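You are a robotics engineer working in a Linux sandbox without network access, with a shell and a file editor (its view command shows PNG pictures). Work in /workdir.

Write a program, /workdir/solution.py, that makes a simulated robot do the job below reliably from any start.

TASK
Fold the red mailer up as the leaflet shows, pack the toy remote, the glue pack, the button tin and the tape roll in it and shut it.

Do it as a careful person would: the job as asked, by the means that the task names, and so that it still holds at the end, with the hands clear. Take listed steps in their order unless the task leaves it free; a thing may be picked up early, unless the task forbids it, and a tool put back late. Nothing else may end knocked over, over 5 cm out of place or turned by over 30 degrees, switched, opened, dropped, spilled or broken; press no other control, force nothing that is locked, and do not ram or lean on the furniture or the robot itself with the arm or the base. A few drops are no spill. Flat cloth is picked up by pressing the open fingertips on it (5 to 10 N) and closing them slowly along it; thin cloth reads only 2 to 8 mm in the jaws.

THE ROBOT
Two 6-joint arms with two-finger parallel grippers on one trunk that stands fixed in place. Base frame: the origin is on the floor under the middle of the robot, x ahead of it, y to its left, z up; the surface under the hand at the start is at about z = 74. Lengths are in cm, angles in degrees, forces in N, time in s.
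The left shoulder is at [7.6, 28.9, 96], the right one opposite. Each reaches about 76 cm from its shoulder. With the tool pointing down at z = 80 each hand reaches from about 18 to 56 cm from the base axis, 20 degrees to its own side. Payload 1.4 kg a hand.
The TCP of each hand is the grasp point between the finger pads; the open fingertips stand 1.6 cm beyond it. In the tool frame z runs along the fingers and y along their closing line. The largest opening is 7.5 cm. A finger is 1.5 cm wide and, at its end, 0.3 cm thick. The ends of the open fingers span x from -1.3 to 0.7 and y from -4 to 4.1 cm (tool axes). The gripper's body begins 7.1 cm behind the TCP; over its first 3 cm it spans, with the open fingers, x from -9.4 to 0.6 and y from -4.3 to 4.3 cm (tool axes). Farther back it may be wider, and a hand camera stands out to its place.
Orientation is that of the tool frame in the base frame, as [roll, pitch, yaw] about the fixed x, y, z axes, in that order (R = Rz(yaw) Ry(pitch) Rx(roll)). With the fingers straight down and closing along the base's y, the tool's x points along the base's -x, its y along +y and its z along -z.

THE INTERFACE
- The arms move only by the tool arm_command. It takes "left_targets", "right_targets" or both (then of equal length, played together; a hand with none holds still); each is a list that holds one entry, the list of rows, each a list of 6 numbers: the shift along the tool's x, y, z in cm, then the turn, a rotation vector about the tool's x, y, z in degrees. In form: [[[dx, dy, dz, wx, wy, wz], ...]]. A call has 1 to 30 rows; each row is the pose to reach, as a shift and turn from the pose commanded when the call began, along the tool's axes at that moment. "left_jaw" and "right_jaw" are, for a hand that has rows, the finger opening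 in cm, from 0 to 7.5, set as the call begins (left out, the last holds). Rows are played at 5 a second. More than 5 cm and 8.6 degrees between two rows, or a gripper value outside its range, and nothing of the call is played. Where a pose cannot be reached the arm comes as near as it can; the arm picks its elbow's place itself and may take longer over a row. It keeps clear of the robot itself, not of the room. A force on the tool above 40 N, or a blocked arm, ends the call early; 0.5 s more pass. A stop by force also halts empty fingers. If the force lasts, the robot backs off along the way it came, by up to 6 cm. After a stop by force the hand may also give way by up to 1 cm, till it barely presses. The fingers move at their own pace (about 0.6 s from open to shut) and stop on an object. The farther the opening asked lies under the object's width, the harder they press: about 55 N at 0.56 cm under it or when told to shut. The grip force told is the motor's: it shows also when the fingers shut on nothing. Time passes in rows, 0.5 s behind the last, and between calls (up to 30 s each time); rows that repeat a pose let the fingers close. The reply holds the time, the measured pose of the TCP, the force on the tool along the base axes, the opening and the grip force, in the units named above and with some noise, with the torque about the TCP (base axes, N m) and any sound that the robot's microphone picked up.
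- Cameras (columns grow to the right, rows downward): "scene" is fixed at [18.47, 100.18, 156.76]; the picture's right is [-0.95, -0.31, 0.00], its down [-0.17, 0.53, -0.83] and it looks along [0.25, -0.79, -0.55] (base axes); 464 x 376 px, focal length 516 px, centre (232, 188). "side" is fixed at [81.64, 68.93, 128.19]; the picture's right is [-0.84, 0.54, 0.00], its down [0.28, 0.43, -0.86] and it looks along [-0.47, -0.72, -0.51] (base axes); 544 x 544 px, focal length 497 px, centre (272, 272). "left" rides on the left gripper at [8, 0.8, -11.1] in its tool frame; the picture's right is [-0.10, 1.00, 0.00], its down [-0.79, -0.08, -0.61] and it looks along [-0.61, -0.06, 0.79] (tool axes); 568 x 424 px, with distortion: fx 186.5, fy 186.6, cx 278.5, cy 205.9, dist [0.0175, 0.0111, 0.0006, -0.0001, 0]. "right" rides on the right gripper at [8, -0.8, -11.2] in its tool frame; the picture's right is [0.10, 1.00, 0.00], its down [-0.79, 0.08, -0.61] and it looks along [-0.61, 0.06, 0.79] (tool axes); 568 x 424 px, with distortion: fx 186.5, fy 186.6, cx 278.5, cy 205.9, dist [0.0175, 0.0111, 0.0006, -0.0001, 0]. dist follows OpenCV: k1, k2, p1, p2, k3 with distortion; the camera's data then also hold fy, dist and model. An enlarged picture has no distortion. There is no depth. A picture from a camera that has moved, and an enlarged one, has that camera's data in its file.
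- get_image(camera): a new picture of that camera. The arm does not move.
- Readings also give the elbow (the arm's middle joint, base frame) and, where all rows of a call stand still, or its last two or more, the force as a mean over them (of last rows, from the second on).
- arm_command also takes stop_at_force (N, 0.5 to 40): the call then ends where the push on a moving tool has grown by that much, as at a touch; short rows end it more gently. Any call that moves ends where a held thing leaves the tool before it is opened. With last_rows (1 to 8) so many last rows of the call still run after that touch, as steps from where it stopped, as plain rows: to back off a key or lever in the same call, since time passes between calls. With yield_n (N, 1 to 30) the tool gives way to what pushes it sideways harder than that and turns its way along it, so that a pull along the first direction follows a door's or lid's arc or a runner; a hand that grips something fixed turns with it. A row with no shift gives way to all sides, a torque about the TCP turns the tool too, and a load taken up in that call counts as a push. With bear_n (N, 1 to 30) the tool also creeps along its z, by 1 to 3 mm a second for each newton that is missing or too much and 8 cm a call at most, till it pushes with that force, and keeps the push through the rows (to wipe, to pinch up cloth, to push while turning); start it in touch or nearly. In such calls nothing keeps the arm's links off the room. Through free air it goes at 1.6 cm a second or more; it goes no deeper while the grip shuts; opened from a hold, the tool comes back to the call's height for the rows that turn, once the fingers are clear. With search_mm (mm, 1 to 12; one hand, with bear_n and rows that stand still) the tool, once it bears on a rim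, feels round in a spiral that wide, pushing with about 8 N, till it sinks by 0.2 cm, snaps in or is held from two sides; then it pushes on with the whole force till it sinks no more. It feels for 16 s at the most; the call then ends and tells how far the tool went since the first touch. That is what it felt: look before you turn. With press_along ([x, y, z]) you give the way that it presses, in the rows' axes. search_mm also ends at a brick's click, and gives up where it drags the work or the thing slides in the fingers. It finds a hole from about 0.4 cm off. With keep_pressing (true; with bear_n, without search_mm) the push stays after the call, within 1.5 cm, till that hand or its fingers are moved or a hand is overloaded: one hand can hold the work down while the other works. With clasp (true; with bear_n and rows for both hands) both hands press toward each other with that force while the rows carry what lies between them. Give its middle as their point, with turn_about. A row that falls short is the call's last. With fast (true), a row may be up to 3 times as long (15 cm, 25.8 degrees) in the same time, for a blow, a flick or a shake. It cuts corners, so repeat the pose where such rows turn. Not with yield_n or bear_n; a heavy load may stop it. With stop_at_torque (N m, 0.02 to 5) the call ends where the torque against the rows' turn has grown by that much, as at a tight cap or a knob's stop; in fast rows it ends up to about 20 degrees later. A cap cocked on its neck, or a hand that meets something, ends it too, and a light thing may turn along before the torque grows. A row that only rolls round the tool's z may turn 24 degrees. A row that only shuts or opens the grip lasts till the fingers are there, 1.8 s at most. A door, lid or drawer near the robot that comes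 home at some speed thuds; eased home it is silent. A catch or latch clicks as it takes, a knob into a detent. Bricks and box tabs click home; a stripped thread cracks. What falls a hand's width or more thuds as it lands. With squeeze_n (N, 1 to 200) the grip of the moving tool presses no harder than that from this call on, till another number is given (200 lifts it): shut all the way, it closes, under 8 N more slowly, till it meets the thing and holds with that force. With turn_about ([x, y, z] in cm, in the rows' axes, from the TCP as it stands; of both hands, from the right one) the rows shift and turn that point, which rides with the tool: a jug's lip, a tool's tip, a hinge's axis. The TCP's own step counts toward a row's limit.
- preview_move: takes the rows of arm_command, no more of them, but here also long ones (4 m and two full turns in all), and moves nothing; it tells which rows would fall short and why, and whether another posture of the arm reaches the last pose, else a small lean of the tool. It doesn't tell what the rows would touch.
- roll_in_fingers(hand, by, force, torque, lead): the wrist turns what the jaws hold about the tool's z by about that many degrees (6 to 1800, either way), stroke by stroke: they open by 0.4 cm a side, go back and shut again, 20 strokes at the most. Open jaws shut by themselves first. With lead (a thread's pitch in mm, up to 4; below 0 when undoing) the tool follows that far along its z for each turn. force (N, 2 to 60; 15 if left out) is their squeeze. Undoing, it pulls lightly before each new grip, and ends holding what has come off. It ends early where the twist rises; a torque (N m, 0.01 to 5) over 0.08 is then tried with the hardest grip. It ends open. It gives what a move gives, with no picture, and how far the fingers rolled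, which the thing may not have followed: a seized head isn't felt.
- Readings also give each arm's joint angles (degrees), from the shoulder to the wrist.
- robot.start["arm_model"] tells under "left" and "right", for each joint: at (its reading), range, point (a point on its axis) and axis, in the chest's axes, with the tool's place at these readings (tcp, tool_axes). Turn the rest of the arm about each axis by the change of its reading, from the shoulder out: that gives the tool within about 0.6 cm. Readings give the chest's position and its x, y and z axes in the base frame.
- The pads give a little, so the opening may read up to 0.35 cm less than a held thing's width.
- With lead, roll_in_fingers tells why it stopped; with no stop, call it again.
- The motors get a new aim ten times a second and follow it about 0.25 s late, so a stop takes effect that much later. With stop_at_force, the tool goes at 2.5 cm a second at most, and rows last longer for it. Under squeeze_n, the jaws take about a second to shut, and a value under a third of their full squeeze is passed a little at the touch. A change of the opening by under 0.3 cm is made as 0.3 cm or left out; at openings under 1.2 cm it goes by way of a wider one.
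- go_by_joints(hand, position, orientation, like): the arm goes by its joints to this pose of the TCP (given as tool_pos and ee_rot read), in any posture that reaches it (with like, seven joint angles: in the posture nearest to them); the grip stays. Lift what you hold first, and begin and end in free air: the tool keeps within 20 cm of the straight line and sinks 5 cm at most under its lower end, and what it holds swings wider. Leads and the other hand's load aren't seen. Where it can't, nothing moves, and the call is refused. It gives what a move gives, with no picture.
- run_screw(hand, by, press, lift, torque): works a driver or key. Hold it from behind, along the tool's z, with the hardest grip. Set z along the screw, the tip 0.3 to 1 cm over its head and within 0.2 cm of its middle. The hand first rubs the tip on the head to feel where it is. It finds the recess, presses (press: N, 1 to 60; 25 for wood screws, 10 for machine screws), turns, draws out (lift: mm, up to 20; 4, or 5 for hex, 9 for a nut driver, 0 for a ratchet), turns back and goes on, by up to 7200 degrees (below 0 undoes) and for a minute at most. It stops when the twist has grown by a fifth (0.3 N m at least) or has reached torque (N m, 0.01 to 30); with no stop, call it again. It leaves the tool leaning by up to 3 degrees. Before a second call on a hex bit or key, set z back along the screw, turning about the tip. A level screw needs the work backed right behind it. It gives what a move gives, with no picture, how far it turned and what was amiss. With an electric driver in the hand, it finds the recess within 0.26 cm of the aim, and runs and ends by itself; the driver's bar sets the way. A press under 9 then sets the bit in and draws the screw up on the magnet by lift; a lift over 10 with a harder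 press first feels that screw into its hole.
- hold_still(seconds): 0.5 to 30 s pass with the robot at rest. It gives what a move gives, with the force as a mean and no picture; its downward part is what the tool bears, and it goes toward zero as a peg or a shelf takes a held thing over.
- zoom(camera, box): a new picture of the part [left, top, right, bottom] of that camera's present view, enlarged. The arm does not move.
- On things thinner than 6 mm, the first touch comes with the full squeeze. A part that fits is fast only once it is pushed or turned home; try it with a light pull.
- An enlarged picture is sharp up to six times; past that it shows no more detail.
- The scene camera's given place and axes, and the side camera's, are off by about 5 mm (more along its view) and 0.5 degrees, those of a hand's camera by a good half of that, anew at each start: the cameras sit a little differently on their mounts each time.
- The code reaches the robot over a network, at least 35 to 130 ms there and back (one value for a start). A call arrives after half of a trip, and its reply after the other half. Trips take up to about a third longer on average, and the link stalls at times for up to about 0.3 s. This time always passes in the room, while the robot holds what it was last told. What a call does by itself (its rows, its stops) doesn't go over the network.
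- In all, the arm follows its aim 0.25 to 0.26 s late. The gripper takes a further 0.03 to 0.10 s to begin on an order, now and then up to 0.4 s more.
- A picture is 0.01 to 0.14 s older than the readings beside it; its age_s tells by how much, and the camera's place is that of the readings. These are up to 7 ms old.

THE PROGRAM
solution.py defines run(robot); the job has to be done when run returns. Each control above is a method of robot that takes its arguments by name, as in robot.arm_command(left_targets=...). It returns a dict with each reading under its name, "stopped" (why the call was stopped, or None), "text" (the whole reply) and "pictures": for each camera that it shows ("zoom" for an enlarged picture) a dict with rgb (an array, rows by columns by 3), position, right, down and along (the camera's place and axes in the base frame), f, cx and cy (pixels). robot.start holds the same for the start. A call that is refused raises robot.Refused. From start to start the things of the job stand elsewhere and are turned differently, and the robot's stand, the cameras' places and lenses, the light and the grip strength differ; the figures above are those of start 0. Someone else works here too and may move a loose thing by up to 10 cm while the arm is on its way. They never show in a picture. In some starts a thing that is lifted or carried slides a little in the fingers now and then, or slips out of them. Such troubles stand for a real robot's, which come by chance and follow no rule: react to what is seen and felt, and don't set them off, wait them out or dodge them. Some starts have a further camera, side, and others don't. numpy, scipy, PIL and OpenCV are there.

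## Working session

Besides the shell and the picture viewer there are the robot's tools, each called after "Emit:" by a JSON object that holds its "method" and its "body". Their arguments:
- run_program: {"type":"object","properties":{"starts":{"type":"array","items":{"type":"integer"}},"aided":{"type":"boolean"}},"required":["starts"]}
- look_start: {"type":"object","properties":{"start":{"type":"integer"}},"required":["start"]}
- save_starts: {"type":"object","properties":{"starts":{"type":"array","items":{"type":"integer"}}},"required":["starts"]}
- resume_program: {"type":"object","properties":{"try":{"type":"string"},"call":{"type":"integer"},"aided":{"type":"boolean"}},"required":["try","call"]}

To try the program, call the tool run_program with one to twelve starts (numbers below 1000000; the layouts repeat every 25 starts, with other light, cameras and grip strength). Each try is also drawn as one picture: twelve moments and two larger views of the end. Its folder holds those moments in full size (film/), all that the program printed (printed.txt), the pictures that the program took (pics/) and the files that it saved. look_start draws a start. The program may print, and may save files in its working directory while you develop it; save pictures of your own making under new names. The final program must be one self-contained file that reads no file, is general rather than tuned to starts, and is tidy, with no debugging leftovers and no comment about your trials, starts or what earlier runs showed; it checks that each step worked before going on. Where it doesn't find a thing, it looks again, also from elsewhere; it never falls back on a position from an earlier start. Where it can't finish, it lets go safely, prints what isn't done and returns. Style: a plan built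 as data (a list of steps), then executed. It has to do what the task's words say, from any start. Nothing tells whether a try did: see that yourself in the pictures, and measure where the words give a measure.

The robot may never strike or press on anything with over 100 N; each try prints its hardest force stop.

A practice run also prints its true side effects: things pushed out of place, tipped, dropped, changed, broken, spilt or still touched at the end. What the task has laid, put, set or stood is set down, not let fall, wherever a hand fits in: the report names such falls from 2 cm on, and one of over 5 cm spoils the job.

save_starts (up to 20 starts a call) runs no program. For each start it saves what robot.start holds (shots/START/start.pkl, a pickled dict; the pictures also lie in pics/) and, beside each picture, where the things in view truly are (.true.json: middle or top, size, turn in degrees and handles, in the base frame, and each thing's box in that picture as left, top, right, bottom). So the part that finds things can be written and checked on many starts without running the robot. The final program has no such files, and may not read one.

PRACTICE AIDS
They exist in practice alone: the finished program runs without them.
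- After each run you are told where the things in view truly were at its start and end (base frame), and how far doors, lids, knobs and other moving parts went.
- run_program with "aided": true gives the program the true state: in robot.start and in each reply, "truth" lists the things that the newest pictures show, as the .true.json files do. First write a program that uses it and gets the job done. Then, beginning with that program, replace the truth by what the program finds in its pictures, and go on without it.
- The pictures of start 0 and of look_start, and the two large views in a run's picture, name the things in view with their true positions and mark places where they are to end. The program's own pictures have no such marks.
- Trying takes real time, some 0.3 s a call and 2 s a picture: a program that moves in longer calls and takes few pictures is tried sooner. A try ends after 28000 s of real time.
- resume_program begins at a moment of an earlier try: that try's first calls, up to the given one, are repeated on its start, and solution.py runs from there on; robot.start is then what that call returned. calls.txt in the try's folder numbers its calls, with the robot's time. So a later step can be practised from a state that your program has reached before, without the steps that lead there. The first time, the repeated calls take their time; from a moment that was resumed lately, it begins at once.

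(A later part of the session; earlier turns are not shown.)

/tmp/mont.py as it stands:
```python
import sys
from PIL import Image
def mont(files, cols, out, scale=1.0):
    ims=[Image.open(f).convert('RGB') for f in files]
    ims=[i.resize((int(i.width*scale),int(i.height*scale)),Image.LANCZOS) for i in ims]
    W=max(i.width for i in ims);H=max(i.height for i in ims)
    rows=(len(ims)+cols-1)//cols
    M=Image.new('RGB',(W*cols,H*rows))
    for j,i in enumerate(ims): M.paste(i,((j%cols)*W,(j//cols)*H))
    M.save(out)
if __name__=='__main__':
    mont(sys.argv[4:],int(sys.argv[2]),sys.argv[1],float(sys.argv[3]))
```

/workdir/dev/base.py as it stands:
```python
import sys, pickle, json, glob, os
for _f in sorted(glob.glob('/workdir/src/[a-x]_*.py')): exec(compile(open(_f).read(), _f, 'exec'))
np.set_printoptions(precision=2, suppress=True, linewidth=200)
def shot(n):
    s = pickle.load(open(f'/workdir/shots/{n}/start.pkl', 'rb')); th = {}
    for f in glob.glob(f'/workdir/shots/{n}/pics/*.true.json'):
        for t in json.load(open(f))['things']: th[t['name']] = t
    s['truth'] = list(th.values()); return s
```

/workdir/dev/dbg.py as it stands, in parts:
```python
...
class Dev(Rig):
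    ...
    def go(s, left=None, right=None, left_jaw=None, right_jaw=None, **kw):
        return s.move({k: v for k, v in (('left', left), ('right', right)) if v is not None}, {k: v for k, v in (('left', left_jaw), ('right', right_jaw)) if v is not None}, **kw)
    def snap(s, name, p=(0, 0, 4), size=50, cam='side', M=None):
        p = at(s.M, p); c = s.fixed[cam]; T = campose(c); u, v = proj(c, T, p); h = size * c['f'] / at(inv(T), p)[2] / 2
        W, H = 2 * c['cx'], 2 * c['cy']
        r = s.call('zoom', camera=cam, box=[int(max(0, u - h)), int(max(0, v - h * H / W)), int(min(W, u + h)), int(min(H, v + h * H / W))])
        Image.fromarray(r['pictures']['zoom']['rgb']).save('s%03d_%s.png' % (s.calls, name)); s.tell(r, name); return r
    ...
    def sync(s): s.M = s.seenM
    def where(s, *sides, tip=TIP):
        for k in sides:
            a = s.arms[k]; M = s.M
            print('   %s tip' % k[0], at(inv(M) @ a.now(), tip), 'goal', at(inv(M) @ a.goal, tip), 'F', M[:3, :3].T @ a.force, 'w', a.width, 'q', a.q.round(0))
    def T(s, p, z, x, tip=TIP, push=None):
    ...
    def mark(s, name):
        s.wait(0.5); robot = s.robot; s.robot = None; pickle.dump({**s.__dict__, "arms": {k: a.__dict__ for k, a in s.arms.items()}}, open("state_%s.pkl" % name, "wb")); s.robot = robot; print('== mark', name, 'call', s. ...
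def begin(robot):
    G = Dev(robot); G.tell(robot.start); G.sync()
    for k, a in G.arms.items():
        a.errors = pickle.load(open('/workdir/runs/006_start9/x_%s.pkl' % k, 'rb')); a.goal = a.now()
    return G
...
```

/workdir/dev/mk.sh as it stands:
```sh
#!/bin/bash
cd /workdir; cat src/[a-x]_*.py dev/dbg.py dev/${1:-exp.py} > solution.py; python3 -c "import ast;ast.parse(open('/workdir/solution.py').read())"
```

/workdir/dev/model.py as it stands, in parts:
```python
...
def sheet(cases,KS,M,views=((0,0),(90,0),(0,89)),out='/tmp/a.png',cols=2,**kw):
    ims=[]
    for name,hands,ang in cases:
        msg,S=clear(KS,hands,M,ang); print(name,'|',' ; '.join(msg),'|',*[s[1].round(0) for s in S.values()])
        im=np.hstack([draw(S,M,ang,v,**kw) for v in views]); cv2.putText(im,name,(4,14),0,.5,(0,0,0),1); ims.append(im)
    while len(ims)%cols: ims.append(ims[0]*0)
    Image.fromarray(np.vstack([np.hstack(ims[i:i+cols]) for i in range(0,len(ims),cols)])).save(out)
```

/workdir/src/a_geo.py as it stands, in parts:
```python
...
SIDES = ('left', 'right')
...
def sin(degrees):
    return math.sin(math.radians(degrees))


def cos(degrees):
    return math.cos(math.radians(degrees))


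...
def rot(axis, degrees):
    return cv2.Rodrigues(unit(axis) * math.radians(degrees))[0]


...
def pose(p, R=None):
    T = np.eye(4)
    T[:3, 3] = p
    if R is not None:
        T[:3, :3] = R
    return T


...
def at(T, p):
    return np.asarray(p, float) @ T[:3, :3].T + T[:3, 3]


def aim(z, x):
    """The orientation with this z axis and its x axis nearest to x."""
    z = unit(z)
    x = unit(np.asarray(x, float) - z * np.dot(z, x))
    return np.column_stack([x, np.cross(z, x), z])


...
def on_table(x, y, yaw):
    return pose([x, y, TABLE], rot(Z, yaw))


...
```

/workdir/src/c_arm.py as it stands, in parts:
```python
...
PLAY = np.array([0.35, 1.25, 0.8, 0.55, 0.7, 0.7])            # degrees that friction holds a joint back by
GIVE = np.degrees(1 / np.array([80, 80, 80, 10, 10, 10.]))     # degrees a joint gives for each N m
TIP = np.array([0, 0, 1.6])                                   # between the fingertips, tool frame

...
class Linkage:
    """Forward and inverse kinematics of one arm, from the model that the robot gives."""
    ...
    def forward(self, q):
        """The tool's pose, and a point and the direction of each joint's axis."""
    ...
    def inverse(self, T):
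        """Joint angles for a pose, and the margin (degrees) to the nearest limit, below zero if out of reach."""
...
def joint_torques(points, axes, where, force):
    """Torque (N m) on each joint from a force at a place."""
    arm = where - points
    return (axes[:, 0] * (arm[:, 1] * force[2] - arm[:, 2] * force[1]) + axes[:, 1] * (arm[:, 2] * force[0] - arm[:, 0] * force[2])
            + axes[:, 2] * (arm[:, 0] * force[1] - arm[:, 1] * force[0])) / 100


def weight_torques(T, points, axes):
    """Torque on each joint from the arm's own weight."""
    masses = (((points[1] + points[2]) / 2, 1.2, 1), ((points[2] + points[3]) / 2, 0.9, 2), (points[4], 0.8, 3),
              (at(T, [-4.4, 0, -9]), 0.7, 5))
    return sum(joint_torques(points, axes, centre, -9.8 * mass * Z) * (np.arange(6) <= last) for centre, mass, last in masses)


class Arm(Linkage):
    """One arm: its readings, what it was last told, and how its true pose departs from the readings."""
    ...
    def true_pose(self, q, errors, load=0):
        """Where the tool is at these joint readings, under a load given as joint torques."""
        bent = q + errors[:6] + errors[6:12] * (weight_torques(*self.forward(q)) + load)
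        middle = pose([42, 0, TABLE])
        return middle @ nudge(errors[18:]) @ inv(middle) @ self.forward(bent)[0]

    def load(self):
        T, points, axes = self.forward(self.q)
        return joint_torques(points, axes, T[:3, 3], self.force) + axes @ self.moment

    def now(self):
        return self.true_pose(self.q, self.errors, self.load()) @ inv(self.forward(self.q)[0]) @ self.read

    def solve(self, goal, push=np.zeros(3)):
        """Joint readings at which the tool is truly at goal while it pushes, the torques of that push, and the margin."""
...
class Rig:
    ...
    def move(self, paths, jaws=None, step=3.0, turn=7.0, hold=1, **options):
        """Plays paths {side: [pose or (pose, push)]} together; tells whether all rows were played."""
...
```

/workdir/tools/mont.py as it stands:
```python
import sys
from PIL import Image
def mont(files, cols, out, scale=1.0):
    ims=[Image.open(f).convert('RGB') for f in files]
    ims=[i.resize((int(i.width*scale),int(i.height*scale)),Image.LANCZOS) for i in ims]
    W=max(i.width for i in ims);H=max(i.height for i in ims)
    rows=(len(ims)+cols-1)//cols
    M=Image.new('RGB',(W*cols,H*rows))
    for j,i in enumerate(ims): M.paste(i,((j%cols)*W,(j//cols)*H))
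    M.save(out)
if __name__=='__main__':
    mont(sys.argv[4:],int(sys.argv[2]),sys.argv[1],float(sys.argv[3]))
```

```bash
cd /workdir/dev; cat > /tmp/t.py <<'E'
exec(open('/workdir/dev/base.py').read())
d=pickle.load(open('/workdir/runs/017_start9/state_a.pkl','rb')); s=shot(9)
for side in SIDES:
    K=Arm(s,side); D=[];Tq=[]
    for L in d['log']:
        o=L[side]; K.q,K.force,K.moment=o['q'],o['F'],o['m']; dq=K.inverse(o['told'])[0]-o['q']; D.append(dq); Tq.append(-K.load())
        print(side[0],dq,Tq[-1],o['head'])
    D=np.array(D);Tq=np.array(Tq); print('kp',np.degrees((D*Tq).sum(0)/(D*D).sum(0)))
    print(pickle.load(open('/workdir/runs/006_start9/x_%s.pkl'%side,'rb')).reshape(4,6))
E
python3 /tmp/t.py; cd ..; python3 tools/mont.py /tmp/a.png 2 1 runs/017_start9/s006_push.png runs/017_start9/s008_a4.png
```

```text
l [ 0.31  0.95  0.38 -0.36 -0.79 -1.06] [ 0.52  0.63  0.36 -0.15 -0.36 -0.02] [ 1.  1.  1. -1. -1. -1.]
l [ 0.23  5.95  2.05 -6.61 -5.22 -0.19] [ 0.51  7.64  2.83 -1.41 -1.19 -0.07] [ 1.   1.  -1.  -1.  -1.   0.5]
l [ 0.13  5.85  2.05 -6.61 -5.32 -0.29] [ 0.41  7.44  2.57 -1.53 -1.19 -0.11] [ 1.   1.  -1.  -1.  -1.   0.5]
l [ 0.13  5.85  2.05 -6.61 -5.32 -0.29] [ 0.4   7.44  2.66 -1.51 -1.18 -0.12] [ 1.   1.  -1.  -1.  -1.   0.5]
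l [ 0.13  5.85  2.15 -6.41 -5.52 -0.79] [ 0.47  7.3   3.02 -1.13 -1.14 -0.11] [ 1.   1.  -1.  -1.  -1.   0.5]
l [ 0.13  5.85  2.15 -6.41 -5.62 -0.89] [ 0.14  7.21  2.27 -1.65 -1.01 -0.16] [ 1.   1.  -1.  -1.  -1.   0.5]
l [ 0.03  5.85  2.25 -6.41 -5.62 -0.89] [ 0.44  7.42  2.87 -1.23 -1.18 -0.11] [ 1.   1.  -1.  -1.  -1.   0.5]
l [ 0.03  5.75  2.25 -6.41 -5.62 -0.89] [ 0.38  7.6   3.09 -1.16 -1.16 -0.09] [ 1.   1.  -1.  -1.  -1.   0.5]
l [ 0.03  5.75  2.25 -6.41 -5.72 -0.89] [ 0.17  7.67  2.96 -1.28 -1.07 -0.14] [ 1.   1.  -1.  -1.  -1.   0.5]
l [ 0.03  5.75  2.25 -6.41 -5.72 -0.89] [ 0.2   7.57  2.88 -1.32 -1.1  -0.17] [ 1.   1.  -1.  -1.  -1.   0.5]
l [ 0.03  5.75  2.25 -6.41 -5.72 -0.89] [-0.    7.55  2.79 -1.41 -1.03 -0.16] [ 1.   1.  -1.  -1.  -1.   0.5]
l [ 0.03  5.75  2.25 -6.41 -5.82 -0.89] [ 0.15  7.72  2.87 -1.38 -1.09 -0.13] [ 1.   1.  -1.  -1.  -1.   0.5]
l [ 0.16 -1.23 -0.81  0.48  0.1  -0.62] [ 0.05 -0.46 -0.21  0.09  0.06 -0.05] [ 0.86 -1.   -0.99  1.    1.    0.34]
l [ 0.39 -1.26 -0.7   0.28 -0.14  0.63] [ 0.49 -0.88 -0.56  0.16 -0.22  0.16] [ 1.   -1.   -1.    1.    0.59  1.  ]
l [ 0.39 -1.26 -0.7   0.18 -0.14  0.63] [ 0.01 -0.37 -0.11  0.21  0.01  0.07] [ 1.   -1.   -1.    1.    0.59  1.  ]
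kp [73.77 73.33 71.97 12.1  11.54  7.96]
[[-0.19 -1.12  1.56 -0.46 -0.25  1.31]
 [-0.    0.14 -0.1   0.69  2.42 -0.01]
 [ 0.11 -0.03  0.21 -0.1   0.17 -0.85]
 [ 0.78 -0.21  0.45 -0.16 -1.83 -0.09]]
r [ 0.03  0.03 -0.04  0.05  0.07  0.02] [-0.03 -0.09 -0.19 -0.13 -0.02  0.01] [0. 0. 0. 0. 0. 0.]
r [ 0.03  0.03 -0.04  0.05  0.07  0.02] [-0.02 -0.17 -0.15 -0.02 -0.04  0.  ] [0. 0. 0. 0. 0. 0.]
r [ 0.41  1.16  0.53 -1.22  0.68  0.49] [ 1.13  0.8   0.3  -0.02 -0.25  0.14] [ 1.  1.  1. -1.  1.  1.]
r [0.32 2.35 0.86 1.4  0.71 0.38] [ 0.22  2.82  1.52  0.46 -0.03  0.05] [1.   1.   0.7  0.51 1.   1.  ]
r [ 1.76  1.59 -0.97 -1.72 -4.98  1.64] [ 2.54  0.09 -1.94 -1.75 -0.71  0.33] [ 1.    0.68 -0.68 -1.   -1.    1.  ]
r [ 0.49 -2.04  0.98 -1.25  0.56 -0.73] [ 0.54  0.29  1.91  1.41 -0.28 -0.08] [ 1. -1.  1. -1.  1. -1.]
r [ 0.43 -1.72  0.77 -0.91  0.68 -0.56] [ 0.54 -0.2   1.57  1.04 -0.17 -0.06] [ 1. -1.  1. -1.  1. -1.]
r [ 0.31 -1.69  0.88 -1.03  0.49 -0.71] [ 0.49 -0.61  0.88  0.55 -0.07 -0.05] [ 1. -1.  1. -1.  1. -1.]
r [ 0.52 -1.46  1.21 -1.38  0.76 -0.63] [ 0.3   0.05  1.71  0.87  0.05 -0.1 ] [ 1. -1.  1. -1.  1. -1.]
r [ 0.62 -1.27  0.94 -1.09  1.15 -0.73] [ 0.38 -0.34  1.22  0.57  0.08 -0.05] [ 1. -1.  1. -1.  1. -1.]
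r [-0.35  1.48 -1.63  1.38 -0.72  0.5 ] [-0.65 -0.34 -1.97 -1.14  0.16  0.04] [-1.  1. -1.  1. -1.  1.]
r [-0.31 -1.97  0.84 -0.89 -0.78 -0.7 ] [ 0.08 -0.08  1.58  0.89 -0.11 -0.05] [-1. -1.  1. -1. -1. -1.]
r [-0.31 -1.97  0.84 -0.79 -0.68 -0.7 ] [-0.71 -0.14  1.6   0.93  0.14 -0.13] [-1. -1.  1. -1. -1. -1.]
r [-0.31 -1.87  0.84 -0.79 -0.68 -0.6 ] [-0.52 -0.06  1.54  0.89  0.07 -0.13] [-1. -1.  1. -1. -1. -1.]
r [-0.31 -1.87  0.84 -0.79 -0.68 -0.6 ] [ 0.16 -0.32  1.43  0.85 -0.13 -0.06] [-1. -1.  1. -1. -1. -1.]
kp [ 74.54  13.52  88.95 -19.29   5.62   8.56]
[[ 0.03 -0.67  0.61  0.14  0.8  -1.54]
 [-0.    0.09 -0.06  0.74  0.84  0.01]
 [-0.25 -0.12  0.04 -0.09 -0.28 -1.52]
 [ 0.44  0.74  0.21  0.21 -1.28 -0.21]]
```

```bash
cd /workdir; python3 - <<'E'
from PIL import Image
import numpy as np
ims=[]
for f in ('s046_push','s049_z','s052_z'):
    im=Image.open(f'runs/015_start9/{f}.png'); ims.append(np.array(im.crop((325,235,425,325)).resize((500,450),Image.BICUBIC)))
a=np.hstack(ims).astype(float); a=255*(a/255)**0.6
b=[np.array(Image.open(f'runs/017_start9/{f}.png').resize((750,750))) [150:600] for f in ('s006_push','s008_a4')]
Image.fromarray(np.vstack([a.astype(np.uint8),np.hstack(b)])).save('/tmp/a.png')
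E
```

```text
(no output)
```

View /tmp/a.png

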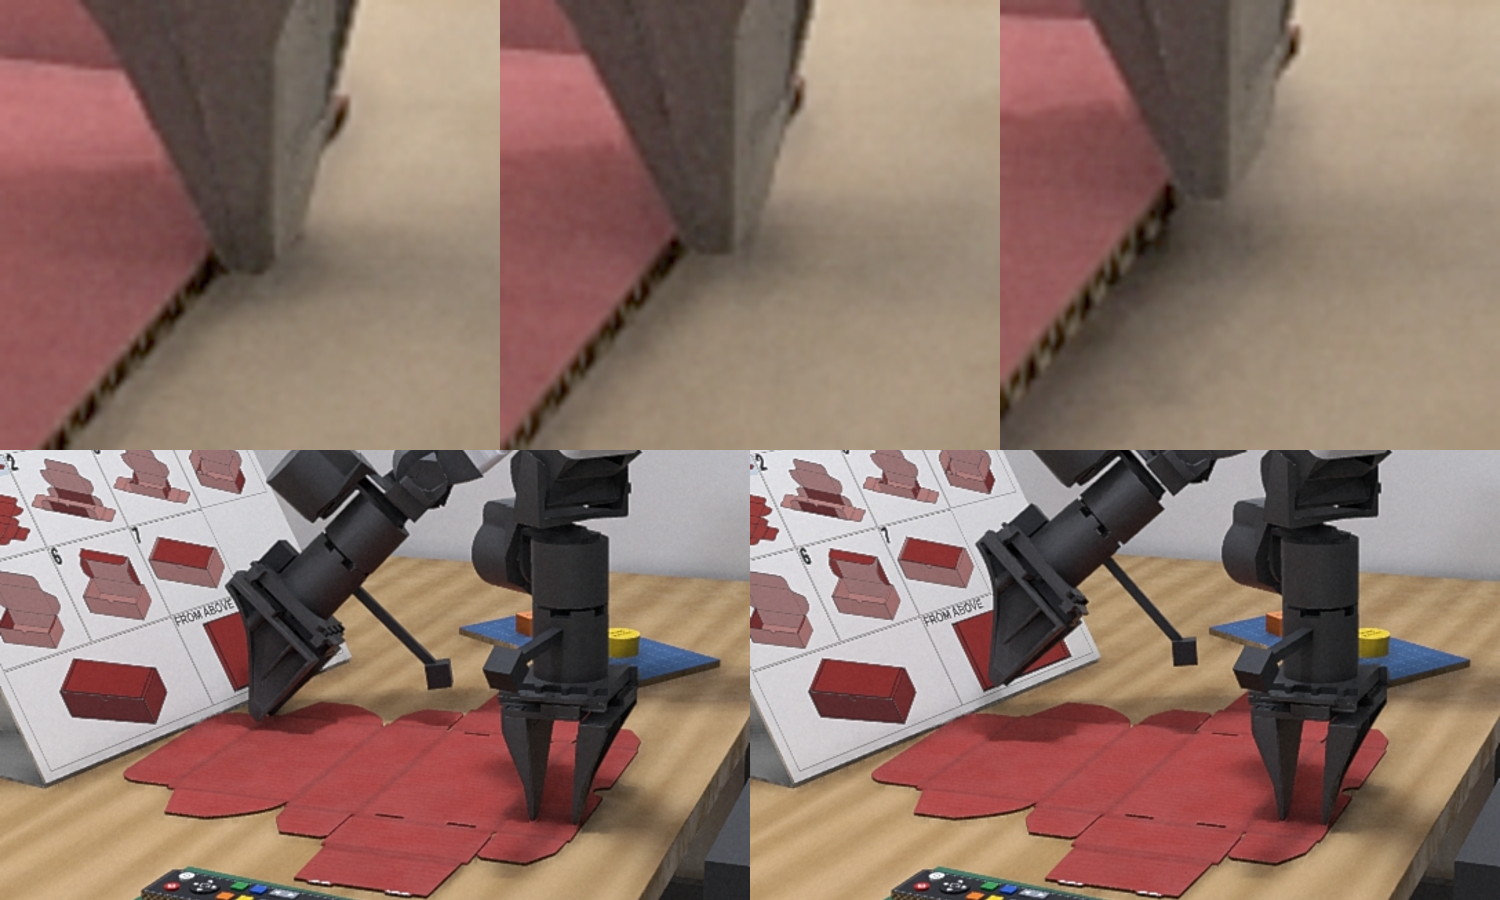

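```bash
cd /workdir; python3 - <<'E'
p='src/c_arm.py'; s=open(p).read()
s=s.replace("bent = q + errors[:6] + errors[6:12] * (weight_torques(*self.forward(q)) + load)","bent = q + errors[:6] + errors[6:12] * weight_torques(*self.forward(q)) + FLEX * load")
s=s.replace("TIP = np","FLEX = 0.1 * GIVE                                             # the give that the readings do not show\nTIP = np")
s=s.replace('''        T, points, axes = self.forward(self.q)
        return joint_torques(points, axes, T[:3, 3], self.force) + axes @ self.moment
''','''        """Torque on each joint from what the tool touches, as far as it exceeds the joint's friction."""
        lag = self.inverse(self.read)[0] - self.inverse(self.told)[0]
        return (lag - np.clip(lag, -PLAY, PLAY)) / GIVE

    def pressing(self):
        """The force with which the fingertips push, reckoned from how far the joints lag."""
        T, points, axes = self.forward(self.q)
        lag = self.inverse(self.told)[0] - self.inverse(self.read)[0] - PLAY * self.heading
        lever = np.cross(axes, at(T, TIP) - points) / 100 * (GIVE / PLAY)[:, None]
        return np.linalg.lstsq(lever, lag / PLAY, rcond=None)[0]
''')
open(p,'w').write(s)
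p='dev/dbg.py'; s=open(p).read()
s=s.replace("'F', M[:3, :3].T @ a.force,","'P', (M[:3, :3].T @ a.pressing()).round(1),")
open(p,'w').write(s)
E
cat > dev/exp.py <<'E'
def nip(G, side, T0, tip, n, N, path, see, rise=Z):
    """T0: pose at the edge; n: push direction (world); path(s) -> displacement pose"""
    a = G.arms[side]; sh = lambda T, d: pose(d) @ T
    G.move({side: [sh(T0, -1.3 * n + 1.5 * Z)]}); G.move({side: [sh(T0, -1.3 * n), (sh(T0, -1.3 * n), -2 * Z)]}, step=0.5); G.where(side, tip=tip)
    G.move({side: [(T0, -2 * Z), (T0, N * n / 2 - 2 * Z), (T0, N * n - 2 * Z)]}, step=0.5); G.where(side, tip=tip)
    for k in range(2):
        T = a.now(); T1 = pose(at(T, tip) - T0[:3, :3] @ tip, T0[:3, :3])
        q0 = a.solve(T1, N * n)[0]; q1 = a.solve(sh(T1, 0.5 * Z), N * n)[0]
        a.goal, a.planned, a.push = T1, q0, N * n; a.heading = 0.6 * np.clip((q1 - q0) / 0.15, -1, 1)
        G.move({side: [(T1, N * n)]}); G.where(side, tip=tip)
    return pose(T1[:3, 3] - T0[:3, 3])
def run(robot):
    G = begin(robot); T = G.T
    L = lambda z, f=0: T([-8.5, -0.5, z], [sin(10), 0, -1], [0, -1, 0], (0, -3.75, 1.6), push=[0, 0, -f]) if 0 else T([-8.5, -0.5, z], [sin(12), 0, -1], [-1, 0, 0], push=[0, 0, -f])
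    G.go(left=L(8), left_jaw=7.5); G.go(left=[L(1), L(0.3), L(0.3, 25)], step=1); G.where('left')
    U, V = G.M[:3, 0], G.M[:3, 1]
    # lid
    jaw = 4; tip = np.array((0.6, -jaw / 2, 1.6))
    def R(u, v, z, p=42, t=15):
        Q = rot(X, p) @ rot(Y, t); return T([u, v, z], Q @ [0, 0, -1], Q @ [0, -1, 0], tip)
    def chain(a):
        an = np.radians(np.cumsum([a, 0.72 * a, 0.08 * a])); l = np.array([5.8, 10.47, 1.6])
        return 5.4 + l @ np.cos(an), l @ np.sin(an), np.degrees(an[-1])
    see = lambda n: G.snap(n, (0, 8, 8), size=60)
    G.go(right=R(11, 23, 9), right_jaw=jaw)
    D = nip(G, 'right', R(9.2, 23.27, 0), tip, -U, 5, None, see); see('push')
    C = lambda a, u=9.2, f=5: (D @ R(u, *chain(a)[:2], 42 + 0.35 * chain(a)[2]), -f * U)
    for aa in ((1, 2, 4), (7, 10, 15), (20, 25), (30, 35)):
        G.go(right=[C(a) for a in aa], step=1); G.where('right', tip=tip); see('a%d' % aa[-1])
    G.go(right=[C(a) for a in (30, 25, 20, 15)], step=1.5)
    G.go(right=[C(15, f=0), C(15, 19, 0)], step=1.5); see('free'); G.sync()
    # front
    jaw = 3; tip = np.array((0, jaw / 2, 1.6))
    F = lambda v, z, t=15: T([7, v, z], [0, sin(t), -cos(t)], [1, 0, 0], tip)
    A = lambda a: F(-5.4 - 5.75 * cos(a), 5.75 * sin(a))
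    see = lambda n: G.snap(n, (3, -9, 2), size=20)
    G.go(right=[T([16, 5, 14], [0, 0.3, -1], [0, -1, 0]), F(-12, 9)], right_jaw=jaw)
    D = nip(G, 'right', A(0), tip, V, 5, None, see); see('push')
    for aa in ((3, 6, 10), (15, 20), (25, 30), (35, 40, 45)):
        G.go(right=[(D @ A(a), 5 * (V * cos(a) - Z * sin(a))) for a in aa], step=0.5); G.where('right', tip=tip); see('f%d' % aa[-1])
    G.go(right=[D @ A(35), F(-15.5, 4)], step=1); see('free'); G.mark('a')
E
bash dev/mk.sh; cd dev; python3 dry.py 9 | grep -E "IK|Error|Trace|ARMS|line"
```

```text
  ARMS call 14 gap 3.1 row 6
  ARMS call 16 gap 1.8 row 6
  ARMS call 18 gap 2.6 row 0
  ARMS call 23 gap 3.0 row 3
  ARMS call 24 gap 1.6 row 5
  ARMS call 25 gap 2.1 row 0
  ARMS call 26 gap 1.2 row 0
  ARMS call 28 gap 0.9 row 0
  ARMS call 30 gap 0.9 row 3
  ARMS call 32 gap 1.0 row 0
  ARMS call 34 gap 1.0 row 3
  ARMS call 36 gap 1.2 row 0
```

Emit:
{"method": "run_program", "body": {"starts": [9], "aided": true}}

```text
start 9: the program ran to its end; ended at 54 s after 38 calls; force stops 0; side effects: mailer is still touched; picture: runs/018_start9/film.png
truly, at the start (base frame, cm): red mailer middle [42.2, 4.6, 74.1], turned -92.0 degrees; toy remote middle [46.3, 36.3, 75.7], turned -5.0 degrees; red mailer inside top [42.6, 4.6, 74.3], turned -92.0 degrees; glue pack middle [49.2, -38.2, 75.8], turned -130.0 degrees; button tin middle [39.8, -32.4, 75.8], turned -122.0 degrees; tape roll middle [33.4, 37.8, 75.7], turned 83.0 degrees; red mailer right front ear middle [33.6, -8.0, 74.1], turned to -0.0 degrees (shut 90.0, open 0.0); red mailer right wall top middle [41.7, -12.4, 74.1], turned to 0.0 degrees (shut 90.0, open 0.0); red mailer right outer wall middle [41.8, -9.2,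 74.1], turned to -0.0 degrees (shut 90.0, open 0.0); red mailer right inner wall middle [41.5, -15.6, 74.1], turned to 0.0 degrees (shut 90.0, open 0.0); red mailer left front ear middle [34.5, 17.7, 74.1], turned to -0.0 degrees (shut 90.0, open 0.0); red mailer front wall middle [34.0, 4.9, 74.1], turned to -0.0 degrees (shut 90.0, open 0.0); red mailer right back ear middle [50.0, -8.6, 74.1], turned to 0.0 degrees (shut 90.0, open 0.0); red mailer left outer wall middle [42.7, 18.3, 74.1], turned to -0.0 degrees (shut 90.0, open 0.0); red mailer left wall top middle [42.8, 21.6, 74.1], turned to 0.0 degrees (shut 90.0, open 0.0); red mailer left inner wall middle [42.9, 24.7, 74.1], turned to 0.0 degrees (shut 90.0, open 0.0)
truly, at the end (base frame, cm): red mailer middle [42.9, 4.5, 74.1], turned -89.0 degrees; toy remote middle [46.3, 36.3, 75.7], turned -5.0 degrees; red mailer inside top [43.3, 4.5, 74.3], turned -89.0 degrees; glue pack middle [49.2, -38.2, 75.8], turned -130.0 degrees; button tin middle [39.8, -32.4, 75.8], turned -122.0 degrees; tape roll middle [33.4, 37.8, 75.7], turned 83.0 degrees; red mailer left outer wall middle [42.6, 18.2, 74.2], turned to 0.0 degrees (shut 90.0, open 0.0); red mailer left front ear middle [34.5, 17.2, 74.2], turned to 0.0 degrees (shut 90.0, open 0.0); red mailer left wall top middle [42.6, 21.4, 74.2], turned to -0.0 degrees (shut 90.0, open 0.0); red mailer left back ear middle [50.8, 17.5, 74.2], turned to 0.0 degrees (shut 90.0, open 0.0); red mailer right front ear middle [34.9, -8.5, 74.2], turned to 0.0 degrees (shut 90.0, open 0.0); red mailer left inner wall middle [42.5, 24.6, 74.2], turned to -0.0 degrees (shut 90.0, open 0.0); red mailer front wall middle [34.6, 4.3, 74.2], turned to 0.9 degrees (shut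 90.0, open 0.0); red mailer back wall middle [51.2, 4.6, 74.2], turned to 0.2 degrees (shut 90.0, open 0.0); red mailer right outer wall middle [43.1, -9.3, 74.2], turned to 0.0 degrees (shut 90.0, open 0.0); red mailer left lid wing middle [59.2, 16.6, 74.2], turned to 0.0 degrees (shut 90.0, open 0.0)
truly, parts that move: red mailer right front ear turns from 90 (shut) to 0 (open) degrees: -0 at the start, -0 to -0 on the way, 0 at the end; red mailer right wall top turns from 90 (shut) to 0 (open) degrees: 0 at the start, 0 to 0 on the way, -0 at the end; red mailer right outer wall turns from 90 (shut) to 0 (open) degrees: -0 at the start, -0 to -0 on the way, 0 at the end; red mailer right inner wall turns from 90 (shut) to 0 (open) degrees: 0 at the start, 0 to 0 on the way, 0 at the end; red mailer left front ear turns from 90 (shut) to 0 (open) degrees: -0 at the start, -0 to -0 on the way, 0 at the end; red mailer front wall turns from 90 (shut) to 0 (open) degrees: -0 at the start, -0 to 3.9 on the way, 0.9 at the end; red mailer right back ear turns from 90 (shut) to 0 (open) degrees: 0 at the start, 0 to 0 on the way, 0 at the end; red mailer left outer wall turns from 90 (shut) to 0 (open) degrees: -0 at the start, -0 to -0 on the way, 0 at the end
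2.0, 0)
   l tip [-8.83 -1.31  0.06] goal [-8.5 -0.5  0.3] P [  0.   -0.1 -23.4] w 7.45 q [ 26.  42. 100.  35.  79. -67.]
   r tip [10.79 22.87 -0.1 ] goal [10.5  23.27 -0.  ] P [-0.6  1.1 -2.8] w 4.0 q [22. 67. 61.  9. 90. 19.]
   r tip [ 8.12 22.32 -0.09] goal [ 9.2  23.27 -0.  ] P [-4.2  1.  -1.7] w 4.03 q [24. 68. 57. 11. 90. 20.]
   r tip [ 7.95 22.51  0.03] goal [ 8.12 22.32 -0.09] P [-5.6  1.5 -1.9] w 4.03 q [24. 68. 58.  8. 90. 20.]
   r tip [ 7.94 22.53  0.03] goal [ 7.95 22.51  0.03] P [-4.8  0.  -0.3] w 4.03 q [24. 68. 58.  8. 91. 20.]
  [9 push]  (42.7, 4.5, 74.1, -90.0, 0)
   r tip [ 3.7  21.36  2.43] goal [ 7.95 22.41  1.88] P [ 1.6 -2.9  4. ] w 4.0 q [28. 64. 63.  3. 90. 21.]
  [11 a4] tuck=-1 (42.7, 4.5, 74.1, -89.0, 0)
   r tip [ 3.77 20.17  7.21] goal [ 7.95 21.09  6.81] P [ 0.3 -0.5  1.1] w 4.0 q [29. 54. 77. -6. 91. 20.]
  [13 a15] tuck=-1 (42.7, 4.5, 74.1, -89.0, 0)
   r tip [ 3.99 17.75 11.23] goal [ 7.95 18.68 10.75] P [ 0.7 -1.1  1.5] w 4.0 q [ 31.  43.  90. -15.  95.  19.]
  [15 a25] tuck=-1 (42.7, 4.5, 74.1, -89.0, 0)
   r tip [ 4.13 14.42 14.38] goal [ 7.95 15.32 13.86] P [ 2.  -3.2  2.5] w 4.0 q [ 34.  34. 104. -25.  99.  18.]
  [17 a35]  (42.7, 4.5, 74.1, -89.0, 0)
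  [20 free]  (42.7, 4.5, 74.1, -89.0, 0)
   r tip [  7.15 -12.77  -0.14] goal [  6.93 -12.45  -0.  ] P [-0.   0.3 -2.1] w 2.99 q [ 56.  38. 110.  24. 100. -34.]
   r tip [  7.21 -11.16  -0.08] goal [  7.   -11.15  -0.  ] P [-0.2  4.9 -0.4] w 3.02 q [ 54.  39. 107.  25. 100. -37.]
   r tip [  7.15 -11.11   0.02] goal [  7.21 -11.16  -0.08] P [-0.1  5.7 -0.5] w 3.02 q [ 54.  39. 107.  25. 100. -37.]
   r tip [  7.15 -11.08   0.03] goal [  7.15 -11.11   0.02] P [-0.   5.4  0.1] w 3.02 q [ 54.  39. 107.  25. 100. -37.]
  [27 push]  (42.8, 4.5, 74.1, -89.0, 0)
   r tip [  7.2  -11.03   0.36] goal [  7.15 -11.03   1.02] P [0.3 4.2 1.8] w 3.02 q [ 54.  38. 107.  26. 100. -37.]
  [29 f10] front=4 (42.8, 4.5, 74.1, -89.0, 0)
   r tip [  7.58 -10.48   0.96] goal [  7.15 -10.77   1.99] P [0.2 2.4 2.2] w 2.95 q [ 53.  37. 107.  26. 101. -39.]
  [31 f20] front=1 (42.9, 4.5, 74.1, -89.0, 0)
   r tip [  7.84 -10.5    1.74] goal [  7.15 -10.34   2.89] P [-0.   2.9  0.4] w 2.95 q [ 53.  37. 106.  29. 101. -40.]
  [33 f30] front=1 (42.9, 4.5, 74.1, -89.0, 0)
   r tip [  8.3  -10.63   2.53] goal [ 7.15 -9.43  4.08] P [-0.1  3.5 -1.5] w 2.95 q [ 52.  37. 104.  33. 100. -40.]
  [35 f45] front=1 (42.9, 4.5, 74.1, -89.0, 0)
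  [37 free] front=1 (42.9, 4.5, 74.1, -89.0, 0)
== mark a call 38
```

```bash
cd /workdir/dev; cat > plan.py <<'E'
exec(open('/workdir/dev/base.py').read()); exec(open('/workdir/dev/model.py').read())
KS={k:Linkage(shot(9),k) for k in SIDES}
M=on_table(42.2,4.6,-92)
def T(p,z,x,tip=TIP):
    R=aim(z,x); return M@pose(np.array(p,float)-R@np.array(tip),R)
E
cat > /tmp/t.py <<'E'
exec(open('/workdir/dev/plan.py').read())
F = lambda u,t=15: T([u,-11.15,0], [0, sin(t), -cos(t)], [1, 0, 0], (0,1.5,1.6))
sheet([('x-u 12',dict(left=(T([-8.5,-.5,.3],[sin(12),0,-1],[-1,0,0]),7.5),right=(F(7),3)),{}),
('x-u 30',dict(left=(T([-9.5,-.5,.3],[sin(30),0,-cos(30)],[-1,0,0]),7.5),right=(F(8.5),3)),{}),
('x-v 0',dict(left=(T([-9.5,0,.3],[0,0,-1],[0,-1,0]),0),right=(F(8.5),3)),{}),
('x-v 25',dict(left=(T([-9.5,0,.3],[sin(25),0,-cos(25)],[0,-1,0]),0),right=(F(8.5),3)),{})],KS,M,views=((0,0),(0,89)),size=400,mid=(0,0,14))
E
python3 /tmp/t.py
```

```text
x-u 12 | l.f+/floor 0.0 ; l.f-/floor 0.0 ; l.f-/front 0.9 ; r.f+/front 0.0 ; r.f-/front 0.5 ; ARMS 0.9 f--body | [ 26.  41. 100.  34.  79. -66.] [ 56.  41. 105.  27. 103. -33.]
x-u 30 | l.f+/floor 0.0 ; l.f+/Louter 0.5 ; l.f-/floor 0.0 ; l.f-/front 0.8 ; l.f-/Lfront ear 1.0 ; l.f-/Louter 0.5 ; r.f+/front 0.0 ; r.f-/front 0.5 ; ARMS 4.1 f--body | [ 16.  38. 109.  25.  61. -74.] [ 55.  38. 109.  25. 103. -34.]
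x-v 0 | l.f+/floor 0.0 ; l.f-/floor 0.0 ; r.f+/front 0.0 ; r.f-/front 0.5 | [21. 50. 84. 45. 90. 19.] [ 55.  38. 109.  25. 103. -34.]
x-v 25 | l.f+/floor 0.0 ; l.f+/Louter 0.8 ; l.f-/floor 0.0 ; r.f+/front 0.0 ; r.f-/front 0.5 | [11. 48. 94. 34. 65. 10.] [ 55.  38. 109.  25. 103. -34.]
```

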